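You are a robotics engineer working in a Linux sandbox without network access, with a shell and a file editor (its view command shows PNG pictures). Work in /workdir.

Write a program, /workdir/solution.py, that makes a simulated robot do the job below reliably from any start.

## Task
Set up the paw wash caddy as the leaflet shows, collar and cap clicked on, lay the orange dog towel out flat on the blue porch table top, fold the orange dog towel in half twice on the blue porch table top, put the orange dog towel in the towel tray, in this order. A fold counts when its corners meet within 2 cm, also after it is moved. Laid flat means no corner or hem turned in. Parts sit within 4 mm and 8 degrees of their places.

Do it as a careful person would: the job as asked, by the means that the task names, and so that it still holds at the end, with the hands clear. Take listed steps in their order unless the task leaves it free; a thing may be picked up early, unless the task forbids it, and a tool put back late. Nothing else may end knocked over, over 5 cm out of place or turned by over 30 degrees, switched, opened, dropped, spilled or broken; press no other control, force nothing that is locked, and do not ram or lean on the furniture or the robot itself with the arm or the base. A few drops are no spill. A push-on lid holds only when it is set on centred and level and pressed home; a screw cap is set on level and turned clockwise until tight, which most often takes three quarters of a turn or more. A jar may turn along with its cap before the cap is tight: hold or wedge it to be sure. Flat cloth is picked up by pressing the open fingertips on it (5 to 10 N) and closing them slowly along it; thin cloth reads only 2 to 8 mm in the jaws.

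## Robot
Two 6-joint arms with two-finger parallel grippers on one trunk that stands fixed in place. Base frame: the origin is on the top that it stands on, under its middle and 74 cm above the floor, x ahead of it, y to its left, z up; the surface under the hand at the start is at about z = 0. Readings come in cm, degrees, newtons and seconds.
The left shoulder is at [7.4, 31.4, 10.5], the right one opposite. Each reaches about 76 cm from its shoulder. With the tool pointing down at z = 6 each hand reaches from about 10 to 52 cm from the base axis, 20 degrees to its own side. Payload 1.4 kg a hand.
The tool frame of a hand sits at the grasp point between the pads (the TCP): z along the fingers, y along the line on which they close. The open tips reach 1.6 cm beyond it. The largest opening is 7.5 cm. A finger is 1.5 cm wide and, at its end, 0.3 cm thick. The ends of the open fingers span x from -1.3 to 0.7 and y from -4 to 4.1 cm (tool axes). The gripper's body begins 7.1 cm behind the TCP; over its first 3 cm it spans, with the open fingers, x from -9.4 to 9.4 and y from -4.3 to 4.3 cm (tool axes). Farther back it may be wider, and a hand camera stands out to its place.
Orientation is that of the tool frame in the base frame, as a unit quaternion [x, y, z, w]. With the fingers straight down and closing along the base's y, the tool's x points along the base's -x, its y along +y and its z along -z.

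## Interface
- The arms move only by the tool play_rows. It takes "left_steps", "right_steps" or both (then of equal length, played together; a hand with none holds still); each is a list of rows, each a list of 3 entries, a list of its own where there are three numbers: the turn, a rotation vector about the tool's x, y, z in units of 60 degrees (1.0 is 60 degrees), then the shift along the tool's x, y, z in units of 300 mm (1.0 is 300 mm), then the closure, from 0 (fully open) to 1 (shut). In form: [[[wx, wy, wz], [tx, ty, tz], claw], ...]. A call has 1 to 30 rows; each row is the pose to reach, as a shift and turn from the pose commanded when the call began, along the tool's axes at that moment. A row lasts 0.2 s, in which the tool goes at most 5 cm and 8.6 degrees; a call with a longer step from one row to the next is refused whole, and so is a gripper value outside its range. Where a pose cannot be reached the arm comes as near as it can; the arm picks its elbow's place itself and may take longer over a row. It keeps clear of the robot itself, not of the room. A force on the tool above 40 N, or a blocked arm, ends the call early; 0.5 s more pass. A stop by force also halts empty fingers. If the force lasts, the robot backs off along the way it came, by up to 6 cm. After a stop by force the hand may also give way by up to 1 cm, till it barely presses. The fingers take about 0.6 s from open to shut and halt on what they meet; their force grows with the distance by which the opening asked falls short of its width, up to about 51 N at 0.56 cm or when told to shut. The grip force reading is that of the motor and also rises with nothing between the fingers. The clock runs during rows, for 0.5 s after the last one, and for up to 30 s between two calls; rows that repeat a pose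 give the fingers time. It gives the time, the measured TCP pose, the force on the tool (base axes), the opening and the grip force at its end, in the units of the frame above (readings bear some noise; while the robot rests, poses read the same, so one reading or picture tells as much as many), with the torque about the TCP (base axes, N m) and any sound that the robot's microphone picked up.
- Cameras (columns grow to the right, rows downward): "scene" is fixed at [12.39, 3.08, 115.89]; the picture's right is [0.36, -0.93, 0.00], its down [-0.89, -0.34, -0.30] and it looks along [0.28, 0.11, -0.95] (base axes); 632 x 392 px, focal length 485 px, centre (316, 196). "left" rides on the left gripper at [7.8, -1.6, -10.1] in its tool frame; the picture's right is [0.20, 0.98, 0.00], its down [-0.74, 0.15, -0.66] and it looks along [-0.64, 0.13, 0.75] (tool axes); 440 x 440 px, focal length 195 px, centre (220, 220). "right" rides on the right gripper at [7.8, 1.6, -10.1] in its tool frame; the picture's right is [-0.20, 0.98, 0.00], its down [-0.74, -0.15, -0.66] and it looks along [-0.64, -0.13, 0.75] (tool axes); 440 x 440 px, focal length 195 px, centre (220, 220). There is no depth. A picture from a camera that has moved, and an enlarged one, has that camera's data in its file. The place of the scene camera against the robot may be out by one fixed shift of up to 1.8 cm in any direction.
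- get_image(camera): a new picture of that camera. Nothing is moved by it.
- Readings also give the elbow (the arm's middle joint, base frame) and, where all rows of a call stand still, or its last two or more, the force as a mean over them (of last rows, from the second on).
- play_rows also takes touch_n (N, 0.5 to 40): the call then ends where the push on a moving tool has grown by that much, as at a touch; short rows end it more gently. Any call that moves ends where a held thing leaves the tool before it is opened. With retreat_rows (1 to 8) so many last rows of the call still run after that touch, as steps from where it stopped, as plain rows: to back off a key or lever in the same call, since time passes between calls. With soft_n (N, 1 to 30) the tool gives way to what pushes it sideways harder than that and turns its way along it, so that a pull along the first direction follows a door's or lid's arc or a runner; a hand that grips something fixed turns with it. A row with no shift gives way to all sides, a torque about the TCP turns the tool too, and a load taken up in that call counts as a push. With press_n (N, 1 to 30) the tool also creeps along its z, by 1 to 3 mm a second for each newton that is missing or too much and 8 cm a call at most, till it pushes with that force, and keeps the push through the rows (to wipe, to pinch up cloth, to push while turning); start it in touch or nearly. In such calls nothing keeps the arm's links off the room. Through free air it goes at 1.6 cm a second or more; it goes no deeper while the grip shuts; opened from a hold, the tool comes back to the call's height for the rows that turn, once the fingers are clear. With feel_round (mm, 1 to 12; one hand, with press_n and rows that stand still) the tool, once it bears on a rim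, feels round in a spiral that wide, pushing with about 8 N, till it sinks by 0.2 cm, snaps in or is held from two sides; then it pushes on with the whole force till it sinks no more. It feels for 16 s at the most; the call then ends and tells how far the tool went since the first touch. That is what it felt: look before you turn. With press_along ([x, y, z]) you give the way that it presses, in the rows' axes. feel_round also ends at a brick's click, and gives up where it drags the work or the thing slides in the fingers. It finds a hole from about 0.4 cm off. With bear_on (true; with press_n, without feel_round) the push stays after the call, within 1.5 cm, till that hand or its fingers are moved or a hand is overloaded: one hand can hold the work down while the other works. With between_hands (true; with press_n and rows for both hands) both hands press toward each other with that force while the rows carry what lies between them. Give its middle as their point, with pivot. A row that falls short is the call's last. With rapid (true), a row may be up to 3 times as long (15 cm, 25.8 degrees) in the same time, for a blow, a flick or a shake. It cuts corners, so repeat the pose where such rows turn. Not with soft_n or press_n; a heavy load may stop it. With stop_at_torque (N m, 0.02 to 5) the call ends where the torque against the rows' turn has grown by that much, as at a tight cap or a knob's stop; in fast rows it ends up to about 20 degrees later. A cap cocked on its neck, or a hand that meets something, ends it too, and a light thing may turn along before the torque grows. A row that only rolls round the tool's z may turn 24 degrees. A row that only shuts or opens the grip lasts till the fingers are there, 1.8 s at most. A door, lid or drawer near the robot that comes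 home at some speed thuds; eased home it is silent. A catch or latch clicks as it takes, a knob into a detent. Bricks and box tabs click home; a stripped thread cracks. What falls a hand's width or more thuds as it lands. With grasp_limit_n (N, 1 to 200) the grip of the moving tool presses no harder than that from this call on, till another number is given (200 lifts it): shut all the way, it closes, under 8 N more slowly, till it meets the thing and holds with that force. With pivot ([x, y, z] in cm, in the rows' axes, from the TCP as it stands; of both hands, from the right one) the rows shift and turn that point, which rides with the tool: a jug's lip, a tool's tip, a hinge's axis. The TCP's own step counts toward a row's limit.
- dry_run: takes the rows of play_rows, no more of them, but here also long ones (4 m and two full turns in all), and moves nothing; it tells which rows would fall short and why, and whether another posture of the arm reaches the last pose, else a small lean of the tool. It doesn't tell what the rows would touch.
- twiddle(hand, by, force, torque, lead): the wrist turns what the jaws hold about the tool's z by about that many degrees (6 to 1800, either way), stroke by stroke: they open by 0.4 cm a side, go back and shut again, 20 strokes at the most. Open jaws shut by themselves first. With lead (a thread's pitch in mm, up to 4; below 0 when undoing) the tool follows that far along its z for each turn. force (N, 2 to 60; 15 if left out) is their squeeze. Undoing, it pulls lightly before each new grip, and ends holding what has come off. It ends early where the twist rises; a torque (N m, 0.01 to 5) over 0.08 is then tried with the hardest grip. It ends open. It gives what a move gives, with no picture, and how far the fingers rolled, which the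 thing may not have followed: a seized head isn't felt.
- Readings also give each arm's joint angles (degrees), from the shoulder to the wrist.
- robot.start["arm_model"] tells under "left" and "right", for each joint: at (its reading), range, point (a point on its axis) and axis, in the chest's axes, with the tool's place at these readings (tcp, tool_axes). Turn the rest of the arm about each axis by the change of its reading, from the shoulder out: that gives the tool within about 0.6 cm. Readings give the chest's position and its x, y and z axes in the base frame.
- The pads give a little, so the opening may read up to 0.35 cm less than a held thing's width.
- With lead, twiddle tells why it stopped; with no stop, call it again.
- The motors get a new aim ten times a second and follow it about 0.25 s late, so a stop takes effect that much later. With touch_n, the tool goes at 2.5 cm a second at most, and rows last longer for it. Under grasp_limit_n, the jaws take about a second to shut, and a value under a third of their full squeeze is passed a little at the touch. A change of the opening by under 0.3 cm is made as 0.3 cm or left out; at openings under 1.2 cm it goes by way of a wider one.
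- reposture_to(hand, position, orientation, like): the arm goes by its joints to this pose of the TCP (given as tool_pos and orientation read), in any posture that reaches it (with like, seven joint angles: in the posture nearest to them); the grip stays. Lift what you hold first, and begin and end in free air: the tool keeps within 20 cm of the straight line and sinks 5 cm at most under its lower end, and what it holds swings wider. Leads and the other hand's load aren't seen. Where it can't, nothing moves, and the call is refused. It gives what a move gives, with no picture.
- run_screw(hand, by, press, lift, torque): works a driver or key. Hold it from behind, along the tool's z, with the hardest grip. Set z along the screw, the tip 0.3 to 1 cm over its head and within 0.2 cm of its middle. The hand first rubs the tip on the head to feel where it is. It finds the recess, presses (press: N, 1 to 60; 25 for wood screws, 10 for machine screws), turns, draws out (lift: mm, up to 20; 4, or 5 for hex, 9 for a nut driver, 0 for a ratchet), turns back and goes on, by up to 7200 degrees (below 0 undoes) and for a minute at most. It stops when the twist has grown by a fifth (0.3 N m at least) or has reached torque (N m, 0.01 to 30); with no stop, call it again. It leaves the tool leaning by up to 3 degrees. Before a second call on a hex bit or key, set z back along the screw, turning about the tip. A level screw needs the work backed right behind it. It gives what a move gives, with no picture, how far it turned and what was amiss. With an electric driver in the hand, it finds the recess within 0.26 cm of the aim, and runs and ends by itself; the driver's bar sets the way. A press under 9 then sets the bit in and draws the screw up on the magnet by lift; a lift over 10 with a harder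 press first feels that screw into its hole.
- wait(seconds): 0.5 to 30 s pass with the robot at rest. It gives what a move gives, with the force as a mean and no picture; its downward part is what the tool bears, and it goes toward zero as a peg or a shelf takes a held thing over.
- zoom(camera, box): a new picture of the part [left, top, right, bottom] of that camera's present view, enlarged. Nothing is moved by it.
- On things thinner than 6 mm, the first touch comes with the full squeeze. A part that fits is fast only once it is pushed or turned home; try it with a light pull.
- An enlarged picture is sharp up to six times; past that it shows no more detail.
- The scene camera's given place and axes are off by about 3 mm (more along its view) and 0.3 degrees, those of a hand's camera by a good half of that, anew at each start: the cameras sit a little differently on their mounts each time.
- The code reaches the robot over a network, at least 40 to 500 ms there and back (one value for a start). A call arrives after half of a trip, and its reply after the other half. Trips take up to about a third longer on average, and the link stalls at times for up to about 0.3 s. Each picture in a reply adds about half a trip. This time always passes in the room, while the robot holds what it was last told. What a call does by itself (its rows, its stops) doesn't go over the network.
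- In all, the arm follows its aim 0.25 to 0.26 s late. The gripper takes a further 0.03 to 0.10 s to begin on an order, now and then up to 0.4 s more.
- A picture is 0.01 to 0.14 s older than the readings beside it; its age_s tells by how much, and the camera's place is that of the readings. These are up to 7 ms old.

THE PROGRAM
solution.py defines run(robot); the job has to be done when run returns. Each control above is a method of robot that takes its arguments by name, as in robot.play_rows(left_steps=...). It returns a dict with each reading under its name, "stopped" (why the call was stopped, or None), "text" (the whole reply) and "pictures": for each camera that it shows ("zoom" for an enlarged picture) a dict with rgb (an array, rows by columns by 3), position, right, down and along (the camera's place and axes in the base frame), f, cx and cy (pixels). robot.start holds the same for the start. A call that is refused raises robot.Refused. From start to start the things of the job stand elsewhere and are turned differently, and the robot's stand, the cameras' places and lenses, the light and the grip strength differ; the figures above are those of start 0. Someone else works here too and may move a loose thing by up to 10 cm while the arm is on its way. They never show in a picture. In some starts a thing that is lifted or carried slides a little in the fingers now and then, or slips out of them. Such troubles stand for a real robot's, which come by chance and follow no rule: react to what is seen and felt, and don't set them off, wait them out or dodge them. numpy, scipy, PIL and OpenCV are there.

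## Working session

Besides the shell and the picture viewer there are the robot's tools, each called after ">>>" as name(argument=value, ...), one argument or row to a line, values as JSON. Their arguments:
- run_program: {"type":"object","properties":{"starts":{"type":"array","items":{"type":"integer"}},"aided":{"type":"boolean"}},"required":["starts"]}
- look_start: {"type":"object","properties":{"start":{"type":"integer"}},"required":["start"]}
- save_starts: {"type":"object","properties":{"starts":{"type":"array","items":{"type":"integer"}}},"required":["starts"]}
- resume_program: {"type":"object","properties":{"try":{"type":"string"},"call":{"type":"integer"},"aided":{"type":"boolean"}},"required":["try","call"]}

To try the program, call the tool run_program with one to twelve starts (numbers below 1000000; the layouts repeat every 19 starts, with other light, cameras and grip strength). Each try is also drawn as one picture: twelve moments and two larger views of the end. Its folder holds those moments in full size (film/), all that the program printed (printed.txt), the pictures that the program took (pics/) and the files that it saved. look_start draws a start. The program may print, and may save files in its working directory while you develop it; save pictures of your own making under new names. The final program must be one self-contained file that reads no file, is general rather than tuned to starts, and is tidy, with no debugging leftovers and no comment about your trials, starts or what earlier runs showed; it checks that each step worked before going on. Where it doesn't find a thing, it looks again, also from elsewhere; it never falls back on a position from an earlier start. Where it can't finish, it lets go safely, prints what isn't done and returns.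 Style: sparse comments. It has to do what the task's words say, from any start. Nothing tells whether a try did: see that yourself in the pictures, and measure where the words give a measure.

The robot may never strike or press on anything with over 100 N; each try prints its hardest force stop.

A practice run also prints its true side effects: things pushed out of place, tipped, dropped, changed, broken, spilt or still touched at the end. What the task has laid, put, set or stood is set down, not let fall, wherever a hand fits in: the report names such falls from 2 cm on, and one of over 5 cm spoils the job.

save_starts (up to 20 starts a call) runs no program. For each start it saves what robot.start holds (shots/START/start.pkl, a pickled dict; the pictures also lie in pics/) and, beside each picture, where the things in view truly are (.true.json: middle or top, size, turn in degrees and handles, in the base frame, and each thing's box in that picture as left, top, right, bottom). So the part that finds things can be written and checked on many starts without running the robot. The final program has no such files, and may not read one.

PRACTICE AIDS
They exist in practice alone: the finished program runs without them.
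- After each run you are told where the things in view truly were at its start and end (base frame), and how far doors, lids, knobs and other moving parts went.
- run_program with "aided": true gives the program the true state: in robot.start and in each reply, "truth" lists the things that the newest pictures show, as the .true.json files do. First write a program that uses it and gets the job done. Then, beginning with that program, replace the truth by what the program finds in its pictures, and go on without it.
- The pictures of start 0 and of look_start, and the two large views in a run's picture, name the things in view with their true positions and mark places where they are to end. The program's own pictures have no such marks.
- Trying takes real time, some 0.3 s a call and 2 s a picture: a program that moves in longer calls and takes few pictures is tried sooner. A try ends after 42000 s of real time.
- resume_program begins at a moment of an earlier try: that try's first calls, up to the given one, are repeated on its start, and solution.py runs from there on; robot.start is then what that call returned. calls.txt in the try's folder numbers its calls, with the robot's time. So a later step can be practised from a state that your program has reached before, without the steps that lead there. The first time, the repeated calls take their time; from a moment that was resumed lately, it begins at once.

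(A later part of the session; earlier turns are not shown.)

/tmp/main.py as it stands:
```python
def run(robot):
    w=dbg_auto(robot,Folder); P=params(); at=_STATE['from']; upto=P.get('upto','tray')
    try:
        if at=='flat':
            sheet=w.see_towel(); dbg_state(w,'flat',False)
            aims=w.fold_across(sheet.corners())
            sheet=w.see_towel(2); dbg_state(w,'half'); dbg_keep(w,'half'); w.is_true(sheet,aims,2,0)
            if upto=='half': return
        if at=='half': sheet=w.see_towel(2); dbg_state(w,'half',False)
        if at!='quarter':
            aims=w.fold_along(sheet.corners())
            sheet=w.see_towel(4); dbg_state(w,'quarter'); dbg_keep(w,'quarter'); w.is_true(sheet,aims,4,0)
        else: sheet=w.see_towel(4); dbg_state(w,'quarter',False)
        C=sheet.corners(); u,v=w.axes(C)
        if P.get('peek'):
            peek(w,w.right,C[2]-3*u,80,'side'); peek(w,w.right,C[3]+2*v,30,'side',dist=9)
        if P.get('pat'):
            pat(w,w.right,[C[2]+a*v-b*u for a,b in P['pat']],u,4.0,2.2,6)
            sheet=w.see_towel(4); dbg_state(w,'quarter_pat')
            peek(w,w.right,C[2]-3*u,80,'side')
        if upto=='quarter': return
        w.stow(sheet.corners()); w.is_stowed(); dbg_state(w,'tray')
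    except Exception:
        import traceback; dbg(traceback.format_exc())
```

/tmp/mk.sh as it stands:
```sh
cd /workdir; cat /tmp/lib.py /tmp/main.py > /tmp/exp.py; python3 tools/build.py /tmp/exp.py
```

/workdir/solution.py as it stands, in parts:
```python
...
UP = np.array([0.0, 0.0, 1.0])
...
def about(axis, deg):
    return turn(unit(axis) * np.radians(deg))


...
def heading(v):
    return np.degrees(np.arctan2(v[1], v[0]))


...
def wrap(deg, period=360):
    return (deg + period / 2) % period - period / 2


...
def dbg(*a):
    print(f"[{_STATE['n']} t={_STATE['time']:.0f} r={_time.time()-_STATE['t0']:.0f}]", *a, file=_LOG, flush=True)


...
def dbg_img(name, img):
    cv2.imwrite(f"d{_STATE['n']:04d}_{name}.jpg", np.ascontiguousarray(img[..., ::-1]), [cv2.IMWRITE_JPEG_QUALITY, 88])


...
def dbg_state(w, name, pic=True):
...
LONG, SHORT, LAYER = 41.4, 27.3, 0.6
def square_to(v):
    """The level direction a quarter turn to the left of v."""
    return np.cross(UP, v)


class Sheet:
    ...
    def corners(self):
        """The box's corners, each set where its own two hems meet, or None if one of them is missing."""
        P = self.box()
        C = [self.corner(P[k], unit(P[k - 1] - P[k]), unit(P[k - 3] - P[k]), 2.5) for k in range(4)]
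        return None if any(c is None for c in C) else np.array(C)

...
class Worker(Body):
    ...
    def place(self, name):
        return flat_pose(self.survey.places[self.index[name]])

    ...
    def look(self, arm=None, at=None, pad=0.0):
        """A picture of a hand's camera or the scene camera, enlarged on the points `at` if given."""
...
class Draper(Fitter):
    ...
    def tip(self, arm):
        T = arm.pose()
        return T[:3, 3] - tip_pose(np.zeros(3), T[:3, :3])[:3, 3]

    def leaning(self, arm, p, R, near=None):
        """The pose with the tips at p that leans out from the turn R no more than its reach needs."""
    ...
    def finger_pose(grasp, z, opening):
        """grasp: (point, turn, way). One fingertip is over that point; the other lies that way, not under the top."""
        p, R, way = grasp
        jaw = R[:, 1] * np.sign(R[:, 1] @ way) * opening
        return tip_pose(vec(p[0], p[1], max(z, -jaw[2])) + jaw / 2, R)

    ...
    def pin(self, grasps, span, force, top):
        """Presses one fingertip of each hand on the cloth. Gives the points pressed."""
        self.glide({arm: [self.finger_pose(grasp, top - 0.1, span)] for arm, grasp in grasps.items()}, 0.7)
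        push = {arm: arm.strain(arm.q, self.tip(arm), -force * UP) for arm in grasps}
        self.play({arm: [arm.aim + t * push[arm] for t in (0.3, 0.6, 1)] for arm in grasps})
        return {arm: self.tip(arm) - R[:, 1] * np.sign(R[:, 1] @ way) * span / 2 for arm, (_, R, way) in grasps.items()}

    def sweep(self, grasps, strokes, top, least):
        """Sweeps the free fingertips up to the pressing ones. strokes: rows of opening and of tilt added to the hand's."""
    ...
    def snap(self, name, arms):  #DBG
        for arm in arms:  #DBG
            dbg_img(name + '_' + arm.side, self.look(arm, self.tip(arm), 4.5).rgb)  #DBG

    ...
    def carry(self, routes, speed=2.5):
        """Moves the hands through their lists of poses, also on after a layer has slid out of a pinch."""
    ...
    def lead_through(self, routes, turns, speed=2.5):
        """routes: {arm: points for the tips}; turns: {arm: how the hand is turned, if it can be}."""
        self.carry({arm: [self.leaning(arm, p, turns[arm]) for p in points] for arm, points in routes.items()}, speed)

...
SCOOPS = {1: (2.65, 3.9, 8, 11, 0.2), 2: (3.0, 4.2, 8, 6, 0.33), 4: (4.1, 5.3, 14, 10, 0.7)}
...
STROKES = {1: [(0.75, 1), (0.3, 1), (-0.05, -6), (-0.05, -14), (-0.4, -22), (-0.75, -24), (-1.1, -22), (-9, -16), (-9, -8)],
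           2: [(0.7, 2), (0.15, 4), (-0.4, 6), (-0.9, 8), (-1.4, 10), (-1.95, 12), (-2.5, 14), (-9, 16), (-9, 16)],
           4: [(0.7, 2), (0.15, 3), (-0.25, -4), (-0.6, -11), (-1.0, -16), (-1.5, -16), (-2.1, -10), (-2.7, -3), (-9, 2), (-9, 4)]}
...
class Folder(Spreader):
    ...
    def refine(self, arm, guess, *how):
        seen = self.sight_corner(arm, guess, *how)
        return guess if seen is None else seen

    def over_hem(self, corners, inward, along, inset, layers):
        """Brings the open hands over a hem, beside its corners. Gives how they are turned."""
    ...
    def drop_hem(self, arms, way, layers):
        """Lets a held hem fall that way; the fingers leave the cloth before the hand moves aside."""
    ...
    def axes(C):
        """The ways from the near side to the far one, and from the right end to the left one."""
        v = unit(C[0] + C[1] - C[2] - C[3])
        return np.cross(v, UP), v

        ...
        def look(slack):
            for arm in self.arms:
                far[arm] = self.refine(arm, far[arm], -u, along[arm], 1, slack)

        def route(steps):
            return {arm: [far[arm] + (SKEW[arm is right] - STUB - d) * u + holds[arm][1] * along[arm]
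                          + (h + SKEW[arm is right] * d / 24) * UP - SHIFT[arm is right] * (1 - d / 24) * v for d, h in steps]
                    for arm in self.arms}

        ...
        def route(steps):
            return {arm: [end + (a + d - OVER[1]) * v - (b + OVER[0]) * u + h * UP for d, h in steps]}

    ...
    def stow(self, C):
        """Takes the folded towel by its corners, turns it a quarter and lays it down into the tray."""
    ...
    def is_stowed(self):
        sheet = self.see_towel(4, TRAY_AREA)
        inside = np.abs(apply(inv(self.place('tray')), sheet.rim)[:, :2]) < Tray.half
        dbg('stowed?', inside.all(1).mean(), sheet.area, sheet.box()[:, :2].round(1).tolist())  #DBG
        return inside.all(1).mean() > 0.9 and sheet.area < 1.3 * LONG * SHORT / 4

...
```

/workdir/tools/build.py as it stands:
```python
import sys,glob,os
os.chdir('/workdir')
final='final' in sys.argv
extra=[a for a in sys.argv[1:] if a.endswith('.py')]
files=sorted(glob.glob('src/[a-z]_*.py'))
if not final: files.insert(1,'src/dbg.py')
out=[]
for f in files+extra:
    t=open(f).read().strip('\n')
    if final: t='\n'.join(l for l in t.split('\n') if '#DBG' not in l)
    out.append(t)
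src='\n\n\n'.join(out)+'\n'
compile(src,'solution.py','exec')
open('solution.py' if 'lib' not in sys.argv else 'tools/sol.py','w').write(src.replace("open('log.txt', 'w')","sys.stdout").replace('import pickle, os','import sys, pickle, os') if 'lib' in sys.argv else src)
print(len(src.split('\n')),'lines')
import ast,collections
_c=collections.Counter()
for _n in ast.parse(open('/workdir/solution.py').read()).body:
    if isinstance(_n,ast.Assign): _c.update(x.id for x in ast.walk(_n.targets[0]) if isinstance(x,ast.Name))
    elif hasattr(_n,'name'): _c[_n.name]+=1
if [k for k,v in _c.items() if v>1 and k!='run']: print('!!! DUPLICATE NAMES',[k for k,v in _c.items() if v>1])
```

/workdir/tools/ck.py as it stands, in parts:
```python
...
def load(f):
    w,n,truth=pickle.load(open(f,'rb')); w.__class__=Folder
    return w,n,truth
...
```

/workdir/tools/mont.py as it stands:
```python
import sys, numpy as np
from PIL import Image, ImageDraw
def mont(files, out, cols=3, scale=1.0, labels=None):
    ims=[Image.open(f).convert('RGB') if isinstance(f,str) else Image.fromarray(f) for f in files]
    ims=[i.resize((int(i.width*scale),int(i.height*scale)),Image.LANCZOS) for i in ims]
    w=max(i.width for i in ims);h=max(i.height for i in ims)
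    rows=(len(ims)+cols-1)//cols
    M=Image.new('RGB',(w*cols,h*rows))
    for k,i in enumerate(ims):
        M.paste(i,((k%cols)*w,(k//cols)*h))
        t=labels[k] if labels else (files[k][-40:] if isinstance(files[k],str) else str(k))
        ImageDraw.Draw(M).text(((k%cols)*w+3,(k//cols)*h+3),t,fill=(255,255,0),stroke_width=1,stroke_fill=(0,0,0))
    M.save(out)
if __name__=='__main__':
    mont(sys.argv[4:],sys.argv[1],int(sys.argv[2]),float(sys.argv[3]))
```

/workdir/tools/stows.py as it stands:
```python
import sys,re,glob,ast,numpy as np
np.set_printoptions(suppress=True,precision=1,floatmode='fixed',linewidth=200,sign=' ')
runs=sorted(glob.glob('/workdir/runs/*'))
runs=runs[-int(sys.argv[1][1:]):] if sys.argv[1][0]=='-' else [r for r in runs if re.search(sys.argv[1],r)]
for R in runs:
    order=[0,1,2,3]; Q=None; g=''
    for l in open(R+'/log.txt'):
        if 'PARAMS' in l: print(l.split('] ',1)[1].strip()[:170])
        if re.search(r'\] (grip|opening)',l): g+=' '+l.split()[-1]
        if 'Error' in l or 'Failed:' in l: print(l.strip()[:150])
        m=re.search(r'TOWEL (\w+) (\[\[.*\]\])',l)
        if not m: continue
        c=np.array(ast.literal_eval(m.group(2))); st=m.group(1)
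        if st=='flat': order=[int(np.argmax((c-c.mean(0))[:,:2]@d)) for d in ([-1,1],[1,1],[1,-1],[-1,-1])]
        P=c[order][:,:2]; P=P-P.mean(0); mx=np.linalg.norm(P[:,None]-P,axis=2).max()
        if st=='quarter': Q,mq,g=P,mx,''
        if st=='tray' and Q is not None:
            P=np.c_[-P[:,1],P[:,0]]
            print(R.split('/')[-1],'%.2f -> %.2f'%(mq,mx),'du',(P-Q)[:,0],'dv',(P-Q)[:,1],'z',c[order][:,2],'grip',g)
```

```bash
cd /workdir && cat tools/f.sh && ls runs | tail -15 && ls runs/109*/ && cat src/b_arm.py | sed -n 1,264p
```

```text
#!/bin/bash
# f.sh N [pic-regex] [cols] [scale]: fold states of the last N runs + montage
cd /workdir; date; F=""
for R in $(ls runs | tail -$1); do grep -hE "PARAMS" runs/$R/log.txt | sed 's/^\[[^]]*\] *//'; python3 tools/folds.py $R v; grep -hE "Error|Failed|release tilt" runs/$R/log.txt | sed 's/^\[[^]]*\] *//' | cut -c1-150 | tr '\n' ';'; echo; F="$F $(ls runs/$R/d*.jpg | grep -E "${2:-shut|down|towel_|side}")"; done
python3 tools/mont.py v/a.png ${3:-6} ${4:-0.6} $F
103_start109
104_start109
105_start109
106_start109
107_start109
108_start109
109_start109
110_start109
111_start109
112_start109
113_start109
114_start109
115_start109
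116_start109
117_start109
calls.txt
d0498_sheet.jpg
film
film.png
log.txt
pics
printed.txt
solution.py
JOINTS = [0, 1, 3, 4, 5, 6]
DRAG = vec(0.18, 1.0, 0.7, 0.7, 0.5, 0.45)
STIFFNESS = np.radians([80, 80, 80, 10, 10, 10])
RUN_UP = vec(0.5, 0.9, 0.9, 1.0, 0.9, 1.0)
OPEN = 7.5
DEG6 = vec(1, 1, 1, *np.radians([1, 1, 1]))


class Arm:
    """Kinematics and state of one arm. `errors` holds base shift, joint offsets and camera shift."""

    def __init__(self, side, start):
        self.side = side
        self.out = 1 if side == 'left' else -1
        m = start['arm_model'][side]
        chest = np.array(start['chest position'], float)
        self.zero = np.array(m['at'], float)[JOINTS]
        self.range = np.array(m['range'], float)[JOINTS]
        self.points = np.array(m['point'], float)[JOINTS] + chest
        self.axes = unit(np.array(m['axis'], float)[JOINTS])
        self.tool = frame(m['tcp'] + chest, Rotation.from_matrix(np.array(m['tool_axes']).T).as_matrix())
        self.base = self.points[0] * [1, 1, 0]
        self.errors = np.zeros(18)
        self.claw = 0.0
        self.lag = np.array([-DRAG, DRAG])
        self.update(start)
        self.aim = self.q.copy()
        self.synced = False
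        self.mount = inv(self.read) @ View.of(start['pictures'][side]).T

    def update(self, reply):
        s = self.side
        self.read = frame(reply[s + '_tool_pos'], Rotation.from_quat(reply[s + '_orientation']).as_matrix())
        rounded = np.array(reply[s + '_joint angles'], float)[JOINTS]
        exact = self.solve(self.read, rounded)
        self.q = rounded if exact is None else (rounded + exact) / 2
        self.force = np.array(reply[s + '_contact_force'], float)
        self.opening = reply[s + '_opening']

    def chain(self, q):
        R, t, points, axes = np.eye(3), np.zeros(3), [], []
        for point, axis, a in zip(self.points, self.axes, np.radians(q - self.zero)):
            points.append(R @ point + t)
            axes.append(R @ axis)
            Q = turn(axis * a)
            R, t = R @ Q, R @ (point - Q @ point) + t
        return frame(t, R) @ self.tool, np.array(points), np.array(axes)

    def solve(self, T, q):
        q = np.array(q, float)
        for _ in range(20):
            now, points, axes = self.chain(q)
            e = np.r_[T[:3, 3] - now[:3, 3], 20 * turn_of(T[:3, :3] @ now[:3, :3].T)]
            if np.abs(e).max() < 2e-3:
                return q
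            J = np.vstack([np.cross(axes, now[:3, 3] - points).T, 20 * axes.T])
            step = np.linalg.solve(J.T @ J + 0.05 * np.eye(6), J.T @ e)
            q += np.degrees(step * min(1, 0.5 / np.abs(step).max()))
        return None

    def stand(self, errors):
        return frame(self.base, np.eye(3)) @ twist(errors[:6] * DEG6) @ frame(-self.base, np.eye(3))

    def pose(self, q=None, errors=None):
        """Where the tool truly is at these readings."""
        errors = self.errors if errors is None else errors
        return self.stand(errors) @ self.chain((self.q if q is None else q) + errors[6:12])[0]

    def lens(self, errors=None):
        return self.mount @ twist((self.errors if errors is None else errors)[12:] * DEG6)

    def camera(self, q=None, errors=None):
        return self.pose(q, errors) @ self.lens(errors)

    def ik(self, T, near=None, margin=3.5):
        """Readings at which the tool truly has this pose, or None."""
        if near is None:
            bearing = heading(T[:3, 3] - self.base)
            near = vec(self.axes[0, 2] * bearing, 30, 85, 45, 90, 0)
            for roll in (0, 70, -70):
                q = self.ik(T, near + [0, 0, 0, 0, 0, roll], margin)
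                if q is not None:
                    return q
            return None
        q = self.solve(inv(self.stand(self.errors)) @ T, near + self.errors[6:12])
        if q is None:
            return None
        q -= self.errors[6:12]
        return q if (q > self.range[:, 0] + margin).all() and (q < self.range[:, 1] - margin).all() else None

    def trail(self, way):
        """How far each joint stays behind its aim when it moves this way (1 or -1)."""
        return np.where(way > 0, self.lag[1], self.lag[0])

    def learn(self, way):
        """Takes the present lag as that of the joints that have just come this way (0: unknown)."""
        lag = np.clip(self.aim - self.q, -2.5 * DRAG - 0.3, 2.5 * DRAG + 0.3)
        change = np.where(way == 0, 0, lag - self.trail(way))
        self.lag = self.lag + change * np.where([way < 0, way > 0], 1.0, 0.5)
        middle = self.lag.mean(0)
        half = np.clip((self.lag[1] - self.lag[0]) / 2, 0.6 * DRAG, 1.6 * DRAG)
        middle = np.where(way == 0, middle, lag - way * half)
        self.lag = np.array([middle - half, middle + half])

    def jacobian(self, q, point):
        """Shift (cm) and turn (degrees) of a point of the room that rides with the tool, per degree."""
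        _, points, axes = self.chain(q + self.errors[6:12])
        stand = self.stand(self.errors)
        axes = axes @ stand[:3, :3].T
        return np.vstack([np.radians(1) * np.cross(axes, point - apply(stand, points)).T, axes.T])

    def strain(self, q, point, force):
        """How far the aim has to lie beyond q for the tool to exert this force at that point."""
        return self.jacobian(q, point)[:3].T @ force / np.radians(100) / STIFFNESS

    def bearing(self, p):
        return heading(p - self.base)

    def links(self, q=None):
        """Balls (centres, radii) that wrap the arm up to the wrist."""
        P = apply(self.stand(self.errors), self.chain((self.q if q is None else q) + self.errors[6:12])[1])
        P[0, 2] = 0
        balls = [(a + t * (b - a), r) for a, b, r in zip(P[:-1], P[1:], (5, 5, 6, 4.5, 4.5))
                 for t in np.linspace(0, 1, int(np.linalg.norm(b - a) / 3) + 2)]
        return np.array([c for c, _ in balls]), np.array([r for _, r in balls], float)


def hand_shape(opening):
    """Balls (centres in tool axes, radii) that wrap the fingers and the gripper's body."""
    balls = []
    for z in np.arange(1.2, -6.1, -0.8):
        thick = np.interp(-z, [-1.6, 5.5], [0.2, 1.15])
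        heel = np.interp(-z, [-1.6, 2.5, 4, 5.2], [-1.1, -5, -6.5, -9.4])
        for x in np.linspace(0.5 - thick, heel + thick, int((0.5 - heel) / 1.2) + 2):
            balls += [(x, s * (opening / 2 + thick), z, thick + 0.15) for s in (1, -1)]
    balls += [(x, y, -7.4, 1.4) for x in np.linspace(-8.2, -0.6, 5) for y in np.linspace(-4, 4, 5)]
    balls += [(-4.4, 0, z, 3.3) for z in (-10, -13, -16)]
    balls = np.array(balls)
    return balls[:, :3], balls[:, 3]


def hand_balls(arm, opening):
    centres, radii = hand_shape(opening)
    eye = arm.mount[:3, 3] - 1.1 * arm.mount[:3, 2]
    rod = [eye + t * (vec(-2, 0, -12) - eye) for t in (0, 0.25, 0.45, 0.65, 0.85)]
    return np.vstack([centres, rod]), np.r_[radii, 1.9, 1, 1, 1, 1]


class Body:
    """Both arms, moved through rows that are worked out in joint angles."""

    def __init__(self, robot):
        self.robot = robot
        self.left, self.right = Arm('left', robot.start), Arm('right', robot.start)
        self.arms = (self.left, self.right)
        self.heard = ''

    def call(self, name, **args):
        try:
            reply = getattr(self.robot, name)(**args)
        except self.robot.Refused as why:
            raise Failed(f'{name} was refused: {why}')
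        for arm in self.arms:
            if arm.side + '_tool_pos' in reply:
                arm.update(reply)
        self.heard += str(reply.get('heard', ''))
        dbg_call(self, name, args, reply)  #DBG
        return reply

    def sync(self, arm):
        """After a stop the commanded pose is unknown: command one outright."""
        aim = np.clip(arm.aim, arm.range[:, 0] + 2, arm.range[:, 1] - 2)
        T = arm.chain(aim)[0]
        try:
            self.call('reposture_to', hand=arm.side, position=T[:3, 3].tolist(),
                      orientation=Rotation.from_matrix(T[:3, :3]).as_quat().tolist(),
                      like=np.insert(arm.q, 2, 0).tolist())
        except Failed as why:
            dbg('no sync', why)  #DBG
            return
        arm.aim, arm.synced = aim, True

    def play(self, paths, claws=None, **options):
        """paths: {arm: joint angles, one set a row}. Returns the last reply; ends at a stop."""
        n = max(len(p) for p in paths.values())
        claws = {arm: np.atleast_1d((claws or {}).get(arm, arm.claw)) for arm in paths}
        for first in range(0, n, 30):
            args = dict(options)
            for arm, path in paths.items():
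                part, shut = ([rows[min(k, len(rows) - 1)] for k in range(first, min(n, first + 30))]
                              for rows in (path, claws[arm]))
                back = inv(arm.chain(arm.aim)[0])
                steps = [back @ arm.chain(q)[0] for q in part]
                args[arm.side + '_steps'] = [[(np.degrees(turn_of(D[:3, :3])) / 60).tolist(),
                                              (D[:3, 3] / 30).tolist(), float(c)] for D, c in zip(steps, shut)]
                arm.aim, arm.claw = np.array(part[-1]), shut[-1]
            reply = self.call('play_rows', **args)
            short = any('out of reach' in key for key in reply)
            if reply['stopped'] or short or 'press_n' in options:
                for arm in paths:
                    arm.aim, arm.synced = arm.q.copy(), False
                reply['stopped'] = reply['stopped'] or (short and 'out of reach') or None
                break
        return reply

    @staticmethod
    def split(arm, stops, speed):
        """Rows through these joint angles, at most `speed` cm each."""
        rows, last = [], arm.aim
        for q in stops:
            far, angle = gap(arm.chain(last)[0], arm.chain(q)[0])
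            swing = np.abs(q - last).max()
            n = int(max(far / speed, angle / min(6.0, 3 * speed), swing / min(5.0, 3 * speed))) + 1
            rows += [last + (q - last) * k / n for k in range(1, n + 1)]
            last = q
        return rows

    @staticmethod
    def line(arm, poses, step=2.0, begin=None):
        """Joint angles along straight lines through true poses."""
        q = arm.q if begin is None else begin
        last, out = arm.pose(q), []
        for T in poses:
            far, angle = gap(last, T)
            n = int(max(far / step, angle / 6)) + 1
            for k in range(1, n + 1):
                q = arm.ik(blend(last, T, k / n), q, margin=2.5 if k == n else 0.5)
                if q is None:
                    raise Failed(f'the {arm.side} hand cannot reach {np.round(T[:3, 3])}')
                out.append(q)
            last = T
        return out

    @staticmethod
    def lead(arm, path):
        """Adds to a path what each joint needs to overcome its friction."""
        out, last, ahead = [], arm.q, np.clip(arm.aim - arm.q, *arm.lag)
        for q in path:
            ahead = np.clip(ahead + 12 * DRAG * (q - last), *arm.lag)
            out.append(np.clip(q + ahead, arm.range[:, 0] + 1.2, arm.range[:, 1] - 1.2))
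            last = q
        return out

    def follow(self, arm, path, speed=3.0, claw=None, **options):
        rows = self.split(arm, self.lead(arm, path), speed)
        return self.play({arm: rows}, None if claw is None else {arm: claw}, **options)

    def move(self, arm, *poses, speed=3.0, claw=None, **options):
        return self.follow(arm, self.line(arm, poses, 0.8 * speed), speed, claw, **options)

    def arrive(self, arm, T, away):
        """Backs off toward `away` and comes to T in one run of every joint, so that their lag repeats."""
        back, goal = self.line(arm, [shifted(T, away), T], 99)[-2:]
        way = np.where(goal >= back, 1, -1)
        back = goal - way * np.maximum(np.abs(goal - back), RUN_UP)
        aims = [back + arm.trail(np.where(way * (back - arm.q) < 0, -way, way)), back + arm.trail(way), goal + arm.trail(way)]
        rows = self.split(arm, aims[:1], 1.5) + aims[:1] + [aims[1] + t * (aims[2] - aims[1]) for t in (0.25, 0.5, 0.75, 1, 1, 1)]
        reply = self.play({arm: rows})
        if not reply['stopped']:
            arm.learn(way)
        return reply

    def grip(self, arm, width, rows=3, **options):
        return self.play({arm: [arm.aim] * rows}, {arm: float(np.clip(1 - width / OPEN, 0, 1))}, **options)
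```

```bash
cd /workdir && cat >> /tmp/lib.py <<'EOF'
def stow_diag(w, C, way_ang=33, inset=0.0, lay_ang=33, tray_tilt=0, twist_hand=False, route=((18, 22), (16, 19), (10.5, 15.5), (5, 10), (1.5, 5.5), (0, 2.6))):
    arm = w.right
    u, v = w.axes(C)
    way, diag = about(UP, way_ang) @ v, about(UP, lay_ang) @ v
    side = square_to(way)
    depth, span, _, force, least = SCOOPS[4]
    turns = w.over_hem({arm: C[2]}, way, {arm: side}, inset, 4)
    c = w.refine(arm, C[2], v, -u, 4)
    grasps = {arm: (c + depth * way + inset * side, turns[arm], -way)}
    w.carry({arm: [w.finger_pose(grasps[arm], 1.5 + 4 * LAYER, span)]}, 2.0)
    pressed = w.pin(grasps, span, force, 1.2)[arm] - c
    a, b = pressed @ v, -pressed @ u
    dbg('holds', a, b)
    strokes = {arm: np.array([(span, 0)] + [(np.clip(pressed @ way + d, 0, span), tilt) for d, tilt in STROKES[4]])}
    w.sweep(grasps, strokes, 1.2, least)
    w.snap('shut', [arm]); dbg_state(w, 'shut', False)
    p, R = w.tip(arm) * [1, 1, 0], turns[arm]
    tray = w.place('tray')
    x = tray[:3, 0] * np.sign(tray[0, 0])
    swing = wrap(heading(x) - heading(v))
    S = about(UP, swing)
    goal = tray[:3, 3] * [1, 1, 0] + S @ ((a - LONG / 4) * v + (SHORT / 4 - b) * u)
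    here, there = p + 8 * diag + 25 * UP, goal + route[0][0] * S @ diag + 25 * UP
    w.lead_through({arm: [p + 5 * UP, p + 2 * diag + 13 * UP, here]}, turns, 1.5)
    dbg_state(w, 'hang', False); dbg('opening', arm.opening); dbg_img('side', w.look(w.left).rgb)
    w.carry({arm: [w.leaning(arm, here + t * (there - here), about(UP, t * swing) @ R) for t in (0.25, 0.5, 0.75, 1)]}, 2.0)
    w.lead_through({arm: [goal + d * S @ diag + h * UP for d, h in route]}, {arm: S @ about(-side, tray_tilt) @ R}, 1.2)
    dbg('opening', arm.opening)
    w.drop_hem([arm], -S @ way, 4)


EOF
python3 - <<'EOF'
s=open('/tmp/main.py').read()
s=s.replace("w.stow(sheet.corners()); w.is_stowed()","(stow_diag(w,C,**P['diag']) if 'diag' in P else w.stow(C)); w.is_stowed()")
open('/tmp/main.py','w').write(s)
EOF
sh /tmp/mk.sh
DR="scoop4=(5.5,6.8,12,10,0.6), stroke4=[(0.7,1),(0.15,1),(-0.35,-3),(-0.8,-9),(-1.3,-13),(-2.0,-13),(-2.7,-8),(-3.5,-2),(-4.3,4),(-9,8),(-9,8)]"
cat > /tmp/queue.txt <<EOF
$DR, diag=dict()
$DR, diag=dict()
EOF
python3 -c "import ast;ast.parse(open('solution.py').read())"; cat /tmp/queue.txt
```

```text
2789 lines
scoop4=(5.5,6.8,12,10,0.6), stroke4=[(0.7,1),(0.15,1),(-0.35,-3),(-0.8,-9),(-1.3,-13),(-2.0,-13),(-2.7,-8),(-3.5,-2),(-4.3,4),(-9,8),(-9,8)], diag=dict()
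scoop4=(5.5,6.8,12,10,0.6), stroke4=[(0.7,1),(0.15,1),(-0.35,-3),(-0.8,-9),(-1.3,-13),(-2.0,-13),(-2.7,-8),(-3.5,-2),(-4.3,4),(-9,8),(-9,8)], diag=dict()
```

>>> resume_program(
  try="106_start109",
  call=495,
  aided=true,
)

```text
start 109: the program ran to its end; ended at 839 s after 28 calls; force stops 0; side effects: none; picture: runs/118_start109/film.png
truly, at the start (base frame, cm): paw washer middle [35.6, 12.6, 4.1], turned 131.0 degrees; paw soap middle [24.9, 20.2, 5.0], turned 24.0 degrees; paw balm stick middle [31.7, 34.7, 3.8], turned 56.0 degrees; mud brush middle [27.9, 42.5, 3.5], turned 9.0 degrees; bristle liner middle [31.2, 25.2, 4.5], turned -180.0 degrees; splash collar middle [38.6, 48.0, 1.4], turned 14.0 degrees; balm cap middle [36.8, 21.0, 1.1], turned -3.0 degrees; orange dog towel middle [40.8, -1.5, 2.4], its own corners [[45.6, -3.1, 0.3], [50.4, 7.3, 0.3], [44.4, 0.3, 6.7], [34.9, -17.8, 2.0]], 24% lying open; blue porch table top top [57.5, 0.0, 0.0], turned -180.0 degrees; tray top [40.0, -35.0, 0.4], turned -90.0 degrees; towel tray middle [40.0, -35.0, 1.5], turned -90.0 degrees; paw wash caddy middle [50.0, 29.5, 1.5], turned -90.0 degrees
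truly, at the end (base frame, cm): paw washer middle [53.4, 32.8, 4.6], turned 156.0 degrees; paw soap middle [54.5, 25.2, 5.5], turned 16.0 degrees; paw balm stick middle [46.2, 25.1, 4.3], turned 41.0 degrees; mud brush middle [45.6, 32.6, 4.0], turned -27.0 degrees; bristle liner middle [53.4, 32.8, 5.4], turned 176.0 degrees; splash collar middle [53.4, 32.8, 8.9], turned 29.0 degrees; balm cap middle [46.2, 25.1, 7.5], turned 7.0 degrees; orange dog towel middle [40.3, -33.0, 2.0], its own corners [[31.9, -41.5, 1.8], [32.7, -42.3, 1.7], [32.7, -39.8, 0.7], [31.8, -40.7, 1.2]], 26% lying open; blue porch table top top [57.5, 0.0, 0.0], turned -180.0 degrees; tray top [40.0, -35.0, 0.4], turned -90.0 degrees; paw wash caddy middle [50.3, 29.5, 1.5], turned -89.0 degrees; towel tray middle [40.0, -35.0, 1.5], turned -90.0 degrees
```

>>> resume_program(
  try="095_start109",
  call=493,
  aided=true,
)

```text
start 109: the program ran to its end; ended at 832 s after 28 calls; force stops 0; side effects: none; picture: runs/119_start109/film.png
truly, at the start (base frame, cm): paw washer middle [35.6, 12.6, 4.1], turned 131.0 degrees; paw soap middle [24.9, 20.2, 5.0], turned 24.0 degrees; paw balm stick middle [31.7, 34.7, 3.8], turned 56.0 degrees; mud brush middle [27.9, 42.5, 3.5], turned 9.0 degrees; bristle liner middle [31.2, 25.2, 4.5], turned -180.0 degrees; splash collar middle [38.6, 48.0, 1.4], turned 14.0 degrees; balm cap middle [36.8, 21.0, 1.1], turned -3.0 degrees; orange dog towel middle [40.8, -1.5, 2.4], its own corners [[45.6, -3.1, 0.3], [50.4, 7.3, 0.3], [44.4, 0.3, 6.7], [34.9, -17.8, 2.0]], 24% lying open; blue porch table top top [57.5, 0.0, 0.0], turned -180.0 degrees; tray top [40.0, -35.0, 0.4], turned -90.0 degrees; towel tray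 middle [40.0, -35.0, 1.5], turned -90.0 degrees; paw wash caddy middle [50.0, 29.5, 1.5], turned -90.0 degrees
truly, at the end (base frame, cm): paw washer middle [53.4, 32.8, 4.6], turned 156.0 degrees; paw soap middle [54.5, 25.2, 5.5], turned 16.0 degrees; paw balm stick middle [46.2, 25.1, 4.3], turned 41.0 degrees; mud brush middle [45.6, 32.6, 4.0], turned -27.0 degrees; bristle liner middle [53.4, 32.8, 5.4], turned 176.0 degrees; splash collar middle [53.4, 32.8, 8.9], turned 29.0 degrees; balm cap middle [46.2, 25.1, 7.5], turned 7.0 degrees; orange dog towel middle [41.4, -34.2, 2.0], its own corners [[32.9, -41.6, 1.1], [33.0, -41.6, 2.5], [34.4, -41.1, 0.7], [33.4, -41.0, 0.8]], 25% lying open; blue porch table top top [57.5, 0.0, 0.0], turned -180.0 degrees; tray top [40.0, -35.0, 0.4], turned -90.0 degrees; paw wash caddy middle [50.3, 29.5, 1.5], turned -89.0 degrees; towel tray middle [40.0, -35.0, 1.5], turned -90.0 degrees
```

```bash
cd /workdir && python3 tools/stows.py -2; tools/f.sh 2 >/dev/null
```

```text
PARAMS {'scoop4': (5.5, 6.8, 12, 10, 0.6), 'stroke4': [(0.7, 1), (0.15, 1), (-0.35, -3), (-0.8, -9), (-1.3, -13), (-2.0, -13), (-2.7, -8), (-3.5, -2), (-4.3, 4), (-9, 8),
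118_start109 0.92 -> 2.50 du [ 0.3  1.2 -1.3 -0.2] dv [-0.1 -0.2  0.4 -0.2] z [ 1.8  1.7  0.7  1.2] grip  0.85 0.85 0.82
PARAMS {'scoop4': (5.5, 6.8, 12, 10, 0.6), 'stroke4': [(0.7, 1), (0.15, 1), (-0.35, -3), (-0.8, -9), (-1.3, -13), (-2.0, -13), (-2.7, -8), (-3.5, -2), (-4.3, 4), (-9, 8),
119_start109 1.43 -> 1.58 du [ 0.0  1.0 -0.8 -0.3] dv [-0.9 -0.9  1.1  0.7] z [ 1.1  2.5  0.7  0.8] grip  0.82 0.82 0.8
```

View /workdir/v/a.png

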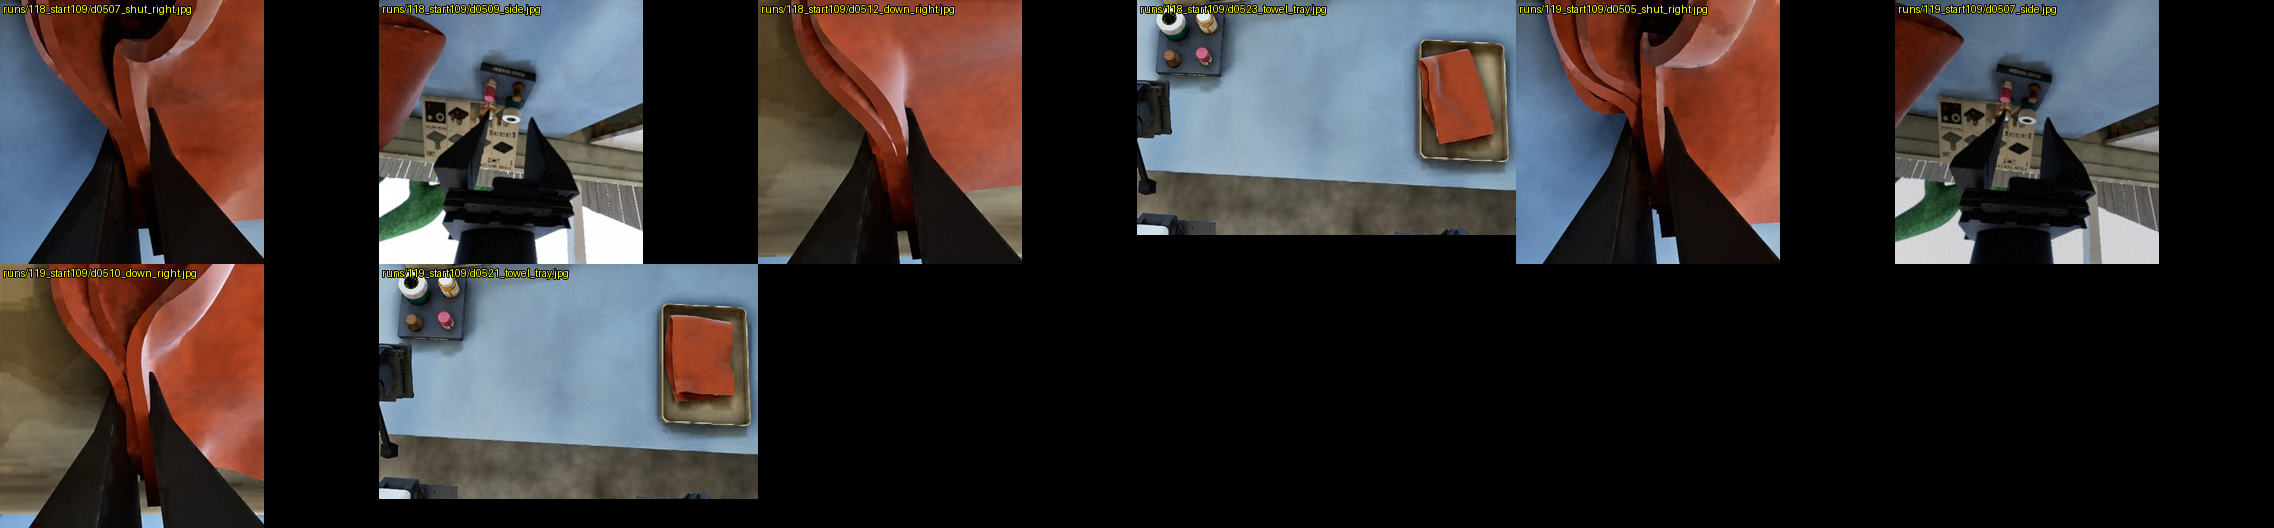

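```bash
cd /workdir && for r in 118 119; do grep -E "TOWEL|holds|shut |release|share" runs/${r}_start109/log.txt | cut -c1-200; done; python3 tools/mont.py v/a.png 2 1.6 runs/118_start109/d*towel_tray.jpg runs/119_start109/d*towel_tray.jpg
```

```text
[498 t=786 r=3] TOWEL quarter [[39.6, 0.2, 1.5], [39.5, 1.1, 2.1], [39.5, 0.5, 0.4], [39.3, 0.2, 0.9]] top 4.3
[504 t=796 r=15] holds 4.390697615927451 3.1187315942108573
[504 t=796 r=15] share 1
[505 t=800 r=29] shut [ 0.71 -1.66  1.06  0.85 45.8 ]
[507 t=801 r=37] TOWEL shut [[38.4, 3.0, 4.6], [38.8, 3.6, 5.3], [37.6, 3.4, 1.6], [37.8, 2.9, 3.6]] top 5.3
[508 t=806 r=54] TOWEL hang [[33.4, 8.6, 28.1], [33.6, 8.8, 29.0], [33.5, 9.7, 25.2], [33.2, 8.7, 26.9]] top 29.0
[512 t=818 r=93] TOWEL down [[34.4, -39.7, 5.8], [35.0, -40.2, 6.5], [34.3, -38.6, 2.9], [33.9, -38.8, 4.9]] top 6.5
[513 t=825 r=116] release tilt 13.11974333139164
[523 t=838 r=130] TOWEL tray [[31.9, -41.5, 1.8], [32.7, -42.3, 1.7], [32.7, -39.8, 0.7], [31.8, -40.7, 1.2]] top 5.8
[496 t=784 r=3] TOWEL quarter [[38.9, 1.7, 1.4], [37.9, 1.8, 2.2], [39.2, 1.2, 0.3], [38.6, 0.6, 0.8]] top 5.0
[502 t=794 r=14] holds 4.355807953605455 3.043869983620498
[502 t=794 r=14] share 1
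[503 t=797 r=29] shut [ 0.62 -1.63  1.03  0.85 52.  ]
[505 t=799 r=39] TOWEL shut [[37.4, 4.1, 2.6], [36.6, 3.3, 5.2], [37.1, 4.2, 1.5], [36.3, 3.8, 1.6]] top 5.2
[506 t=804 r=60] TOWEL hang [[32.9, 10.0, 26.1], [31.4, 8.7, 28.1], [32.9, 10.4, 25.0], [32.0, 10.0, 24.8]] top 28.1
[510 t=816 r=105] TOWEL down [[35.3, -39.9, 4.2], [34.8, -39.5, 6.8], [35.4, -39.7, 3.1], [34.8, -38.8, 3.3]] top 6.8
[511 t=818 r=111] release tilt 13.777026877548565
[521 t=831 r=126] TOWEL tray [[32.9, -41.6, 1.1], [33.0, -41.6, 2.5], [34.4, -41.1, 0.7], [33.4, -41.0, 0.8]] top 4.2
```

View /workdir/v/a.png

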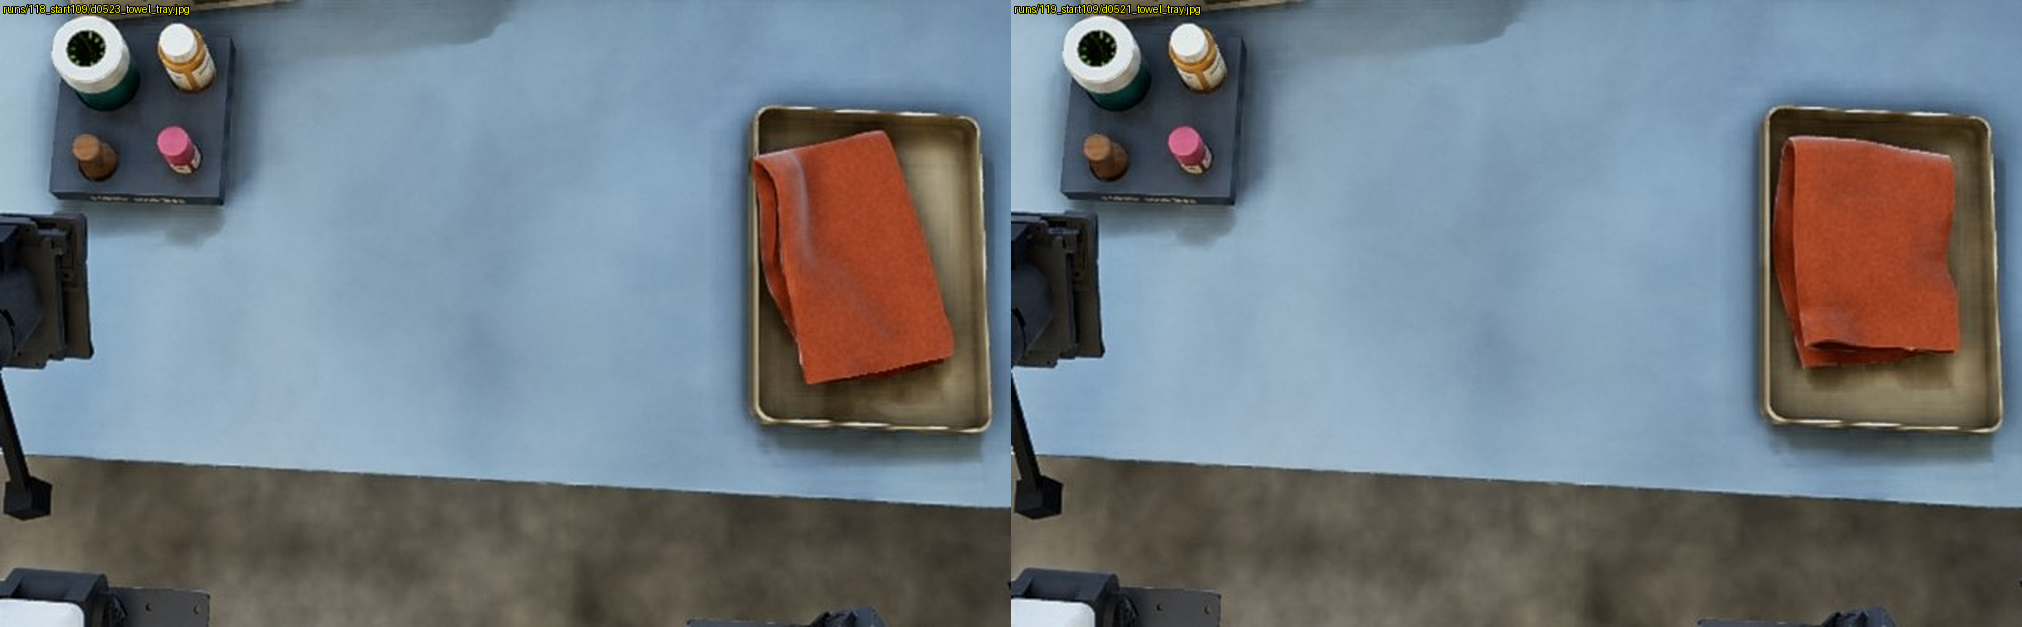

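```bash
cd /workdir && python3 tools/mont.py v/a.png 4 1.2 runs/118_start109/d*{shut,down}_right.jpg runs/119_start109/d*{shut,down}_right.jpg; python3 - <<'EOF'
import pickle
s=pickle.load(open('/workdir/shots/0/start.pkl','rb'))
for k in ('left','right'):
    m=s['arm_model'][k]; print(m['range'], m['at'], m['point'], m['tcp'])
EOF
```

```text
[[-148.0, 173.0], [-88.0, 118.0], [0.0, 0.0], [2.0, 175.0], [-88.0, 88.0], [2.0, 178.0], [-118.0, 118.0]] [-45.05, 4.81, 0.0, 98.65, 77.06, 90.6, -44.29] [[6.0, 30.0, -4.09], [7.41, 31.41, 0.0], [7.41, 31.41, 0.0], [8.98, 32.98, 26.31], [26.8, 50.83, 26.44], [29.54, 53.58, 19.01], [26.7, 50.79, 15.51]] [22.12, 50.74, 2.47]
[[-148.0, 173.0], [-88.0, 118.0], [0.0, 0.0], [2.0, 175.0], [-88.0, 88.0], [2.0, 178.0], [-118.0, 118.0]] [0.51, 25.9, 0.0, 72.16, 82.92, 89.44, 0.65] [[6.0, -30.0, -4.09], [8.0, -29.98, 0.0], [8.0, -29.98, 0.0], [19.53, -29.88, 23.75], [44.63, -29.66, 26.26], [48.45, -29.62, 18.79], [44.44, -29.63, 15.33]] [39.82, -29.49, 2.31]
```

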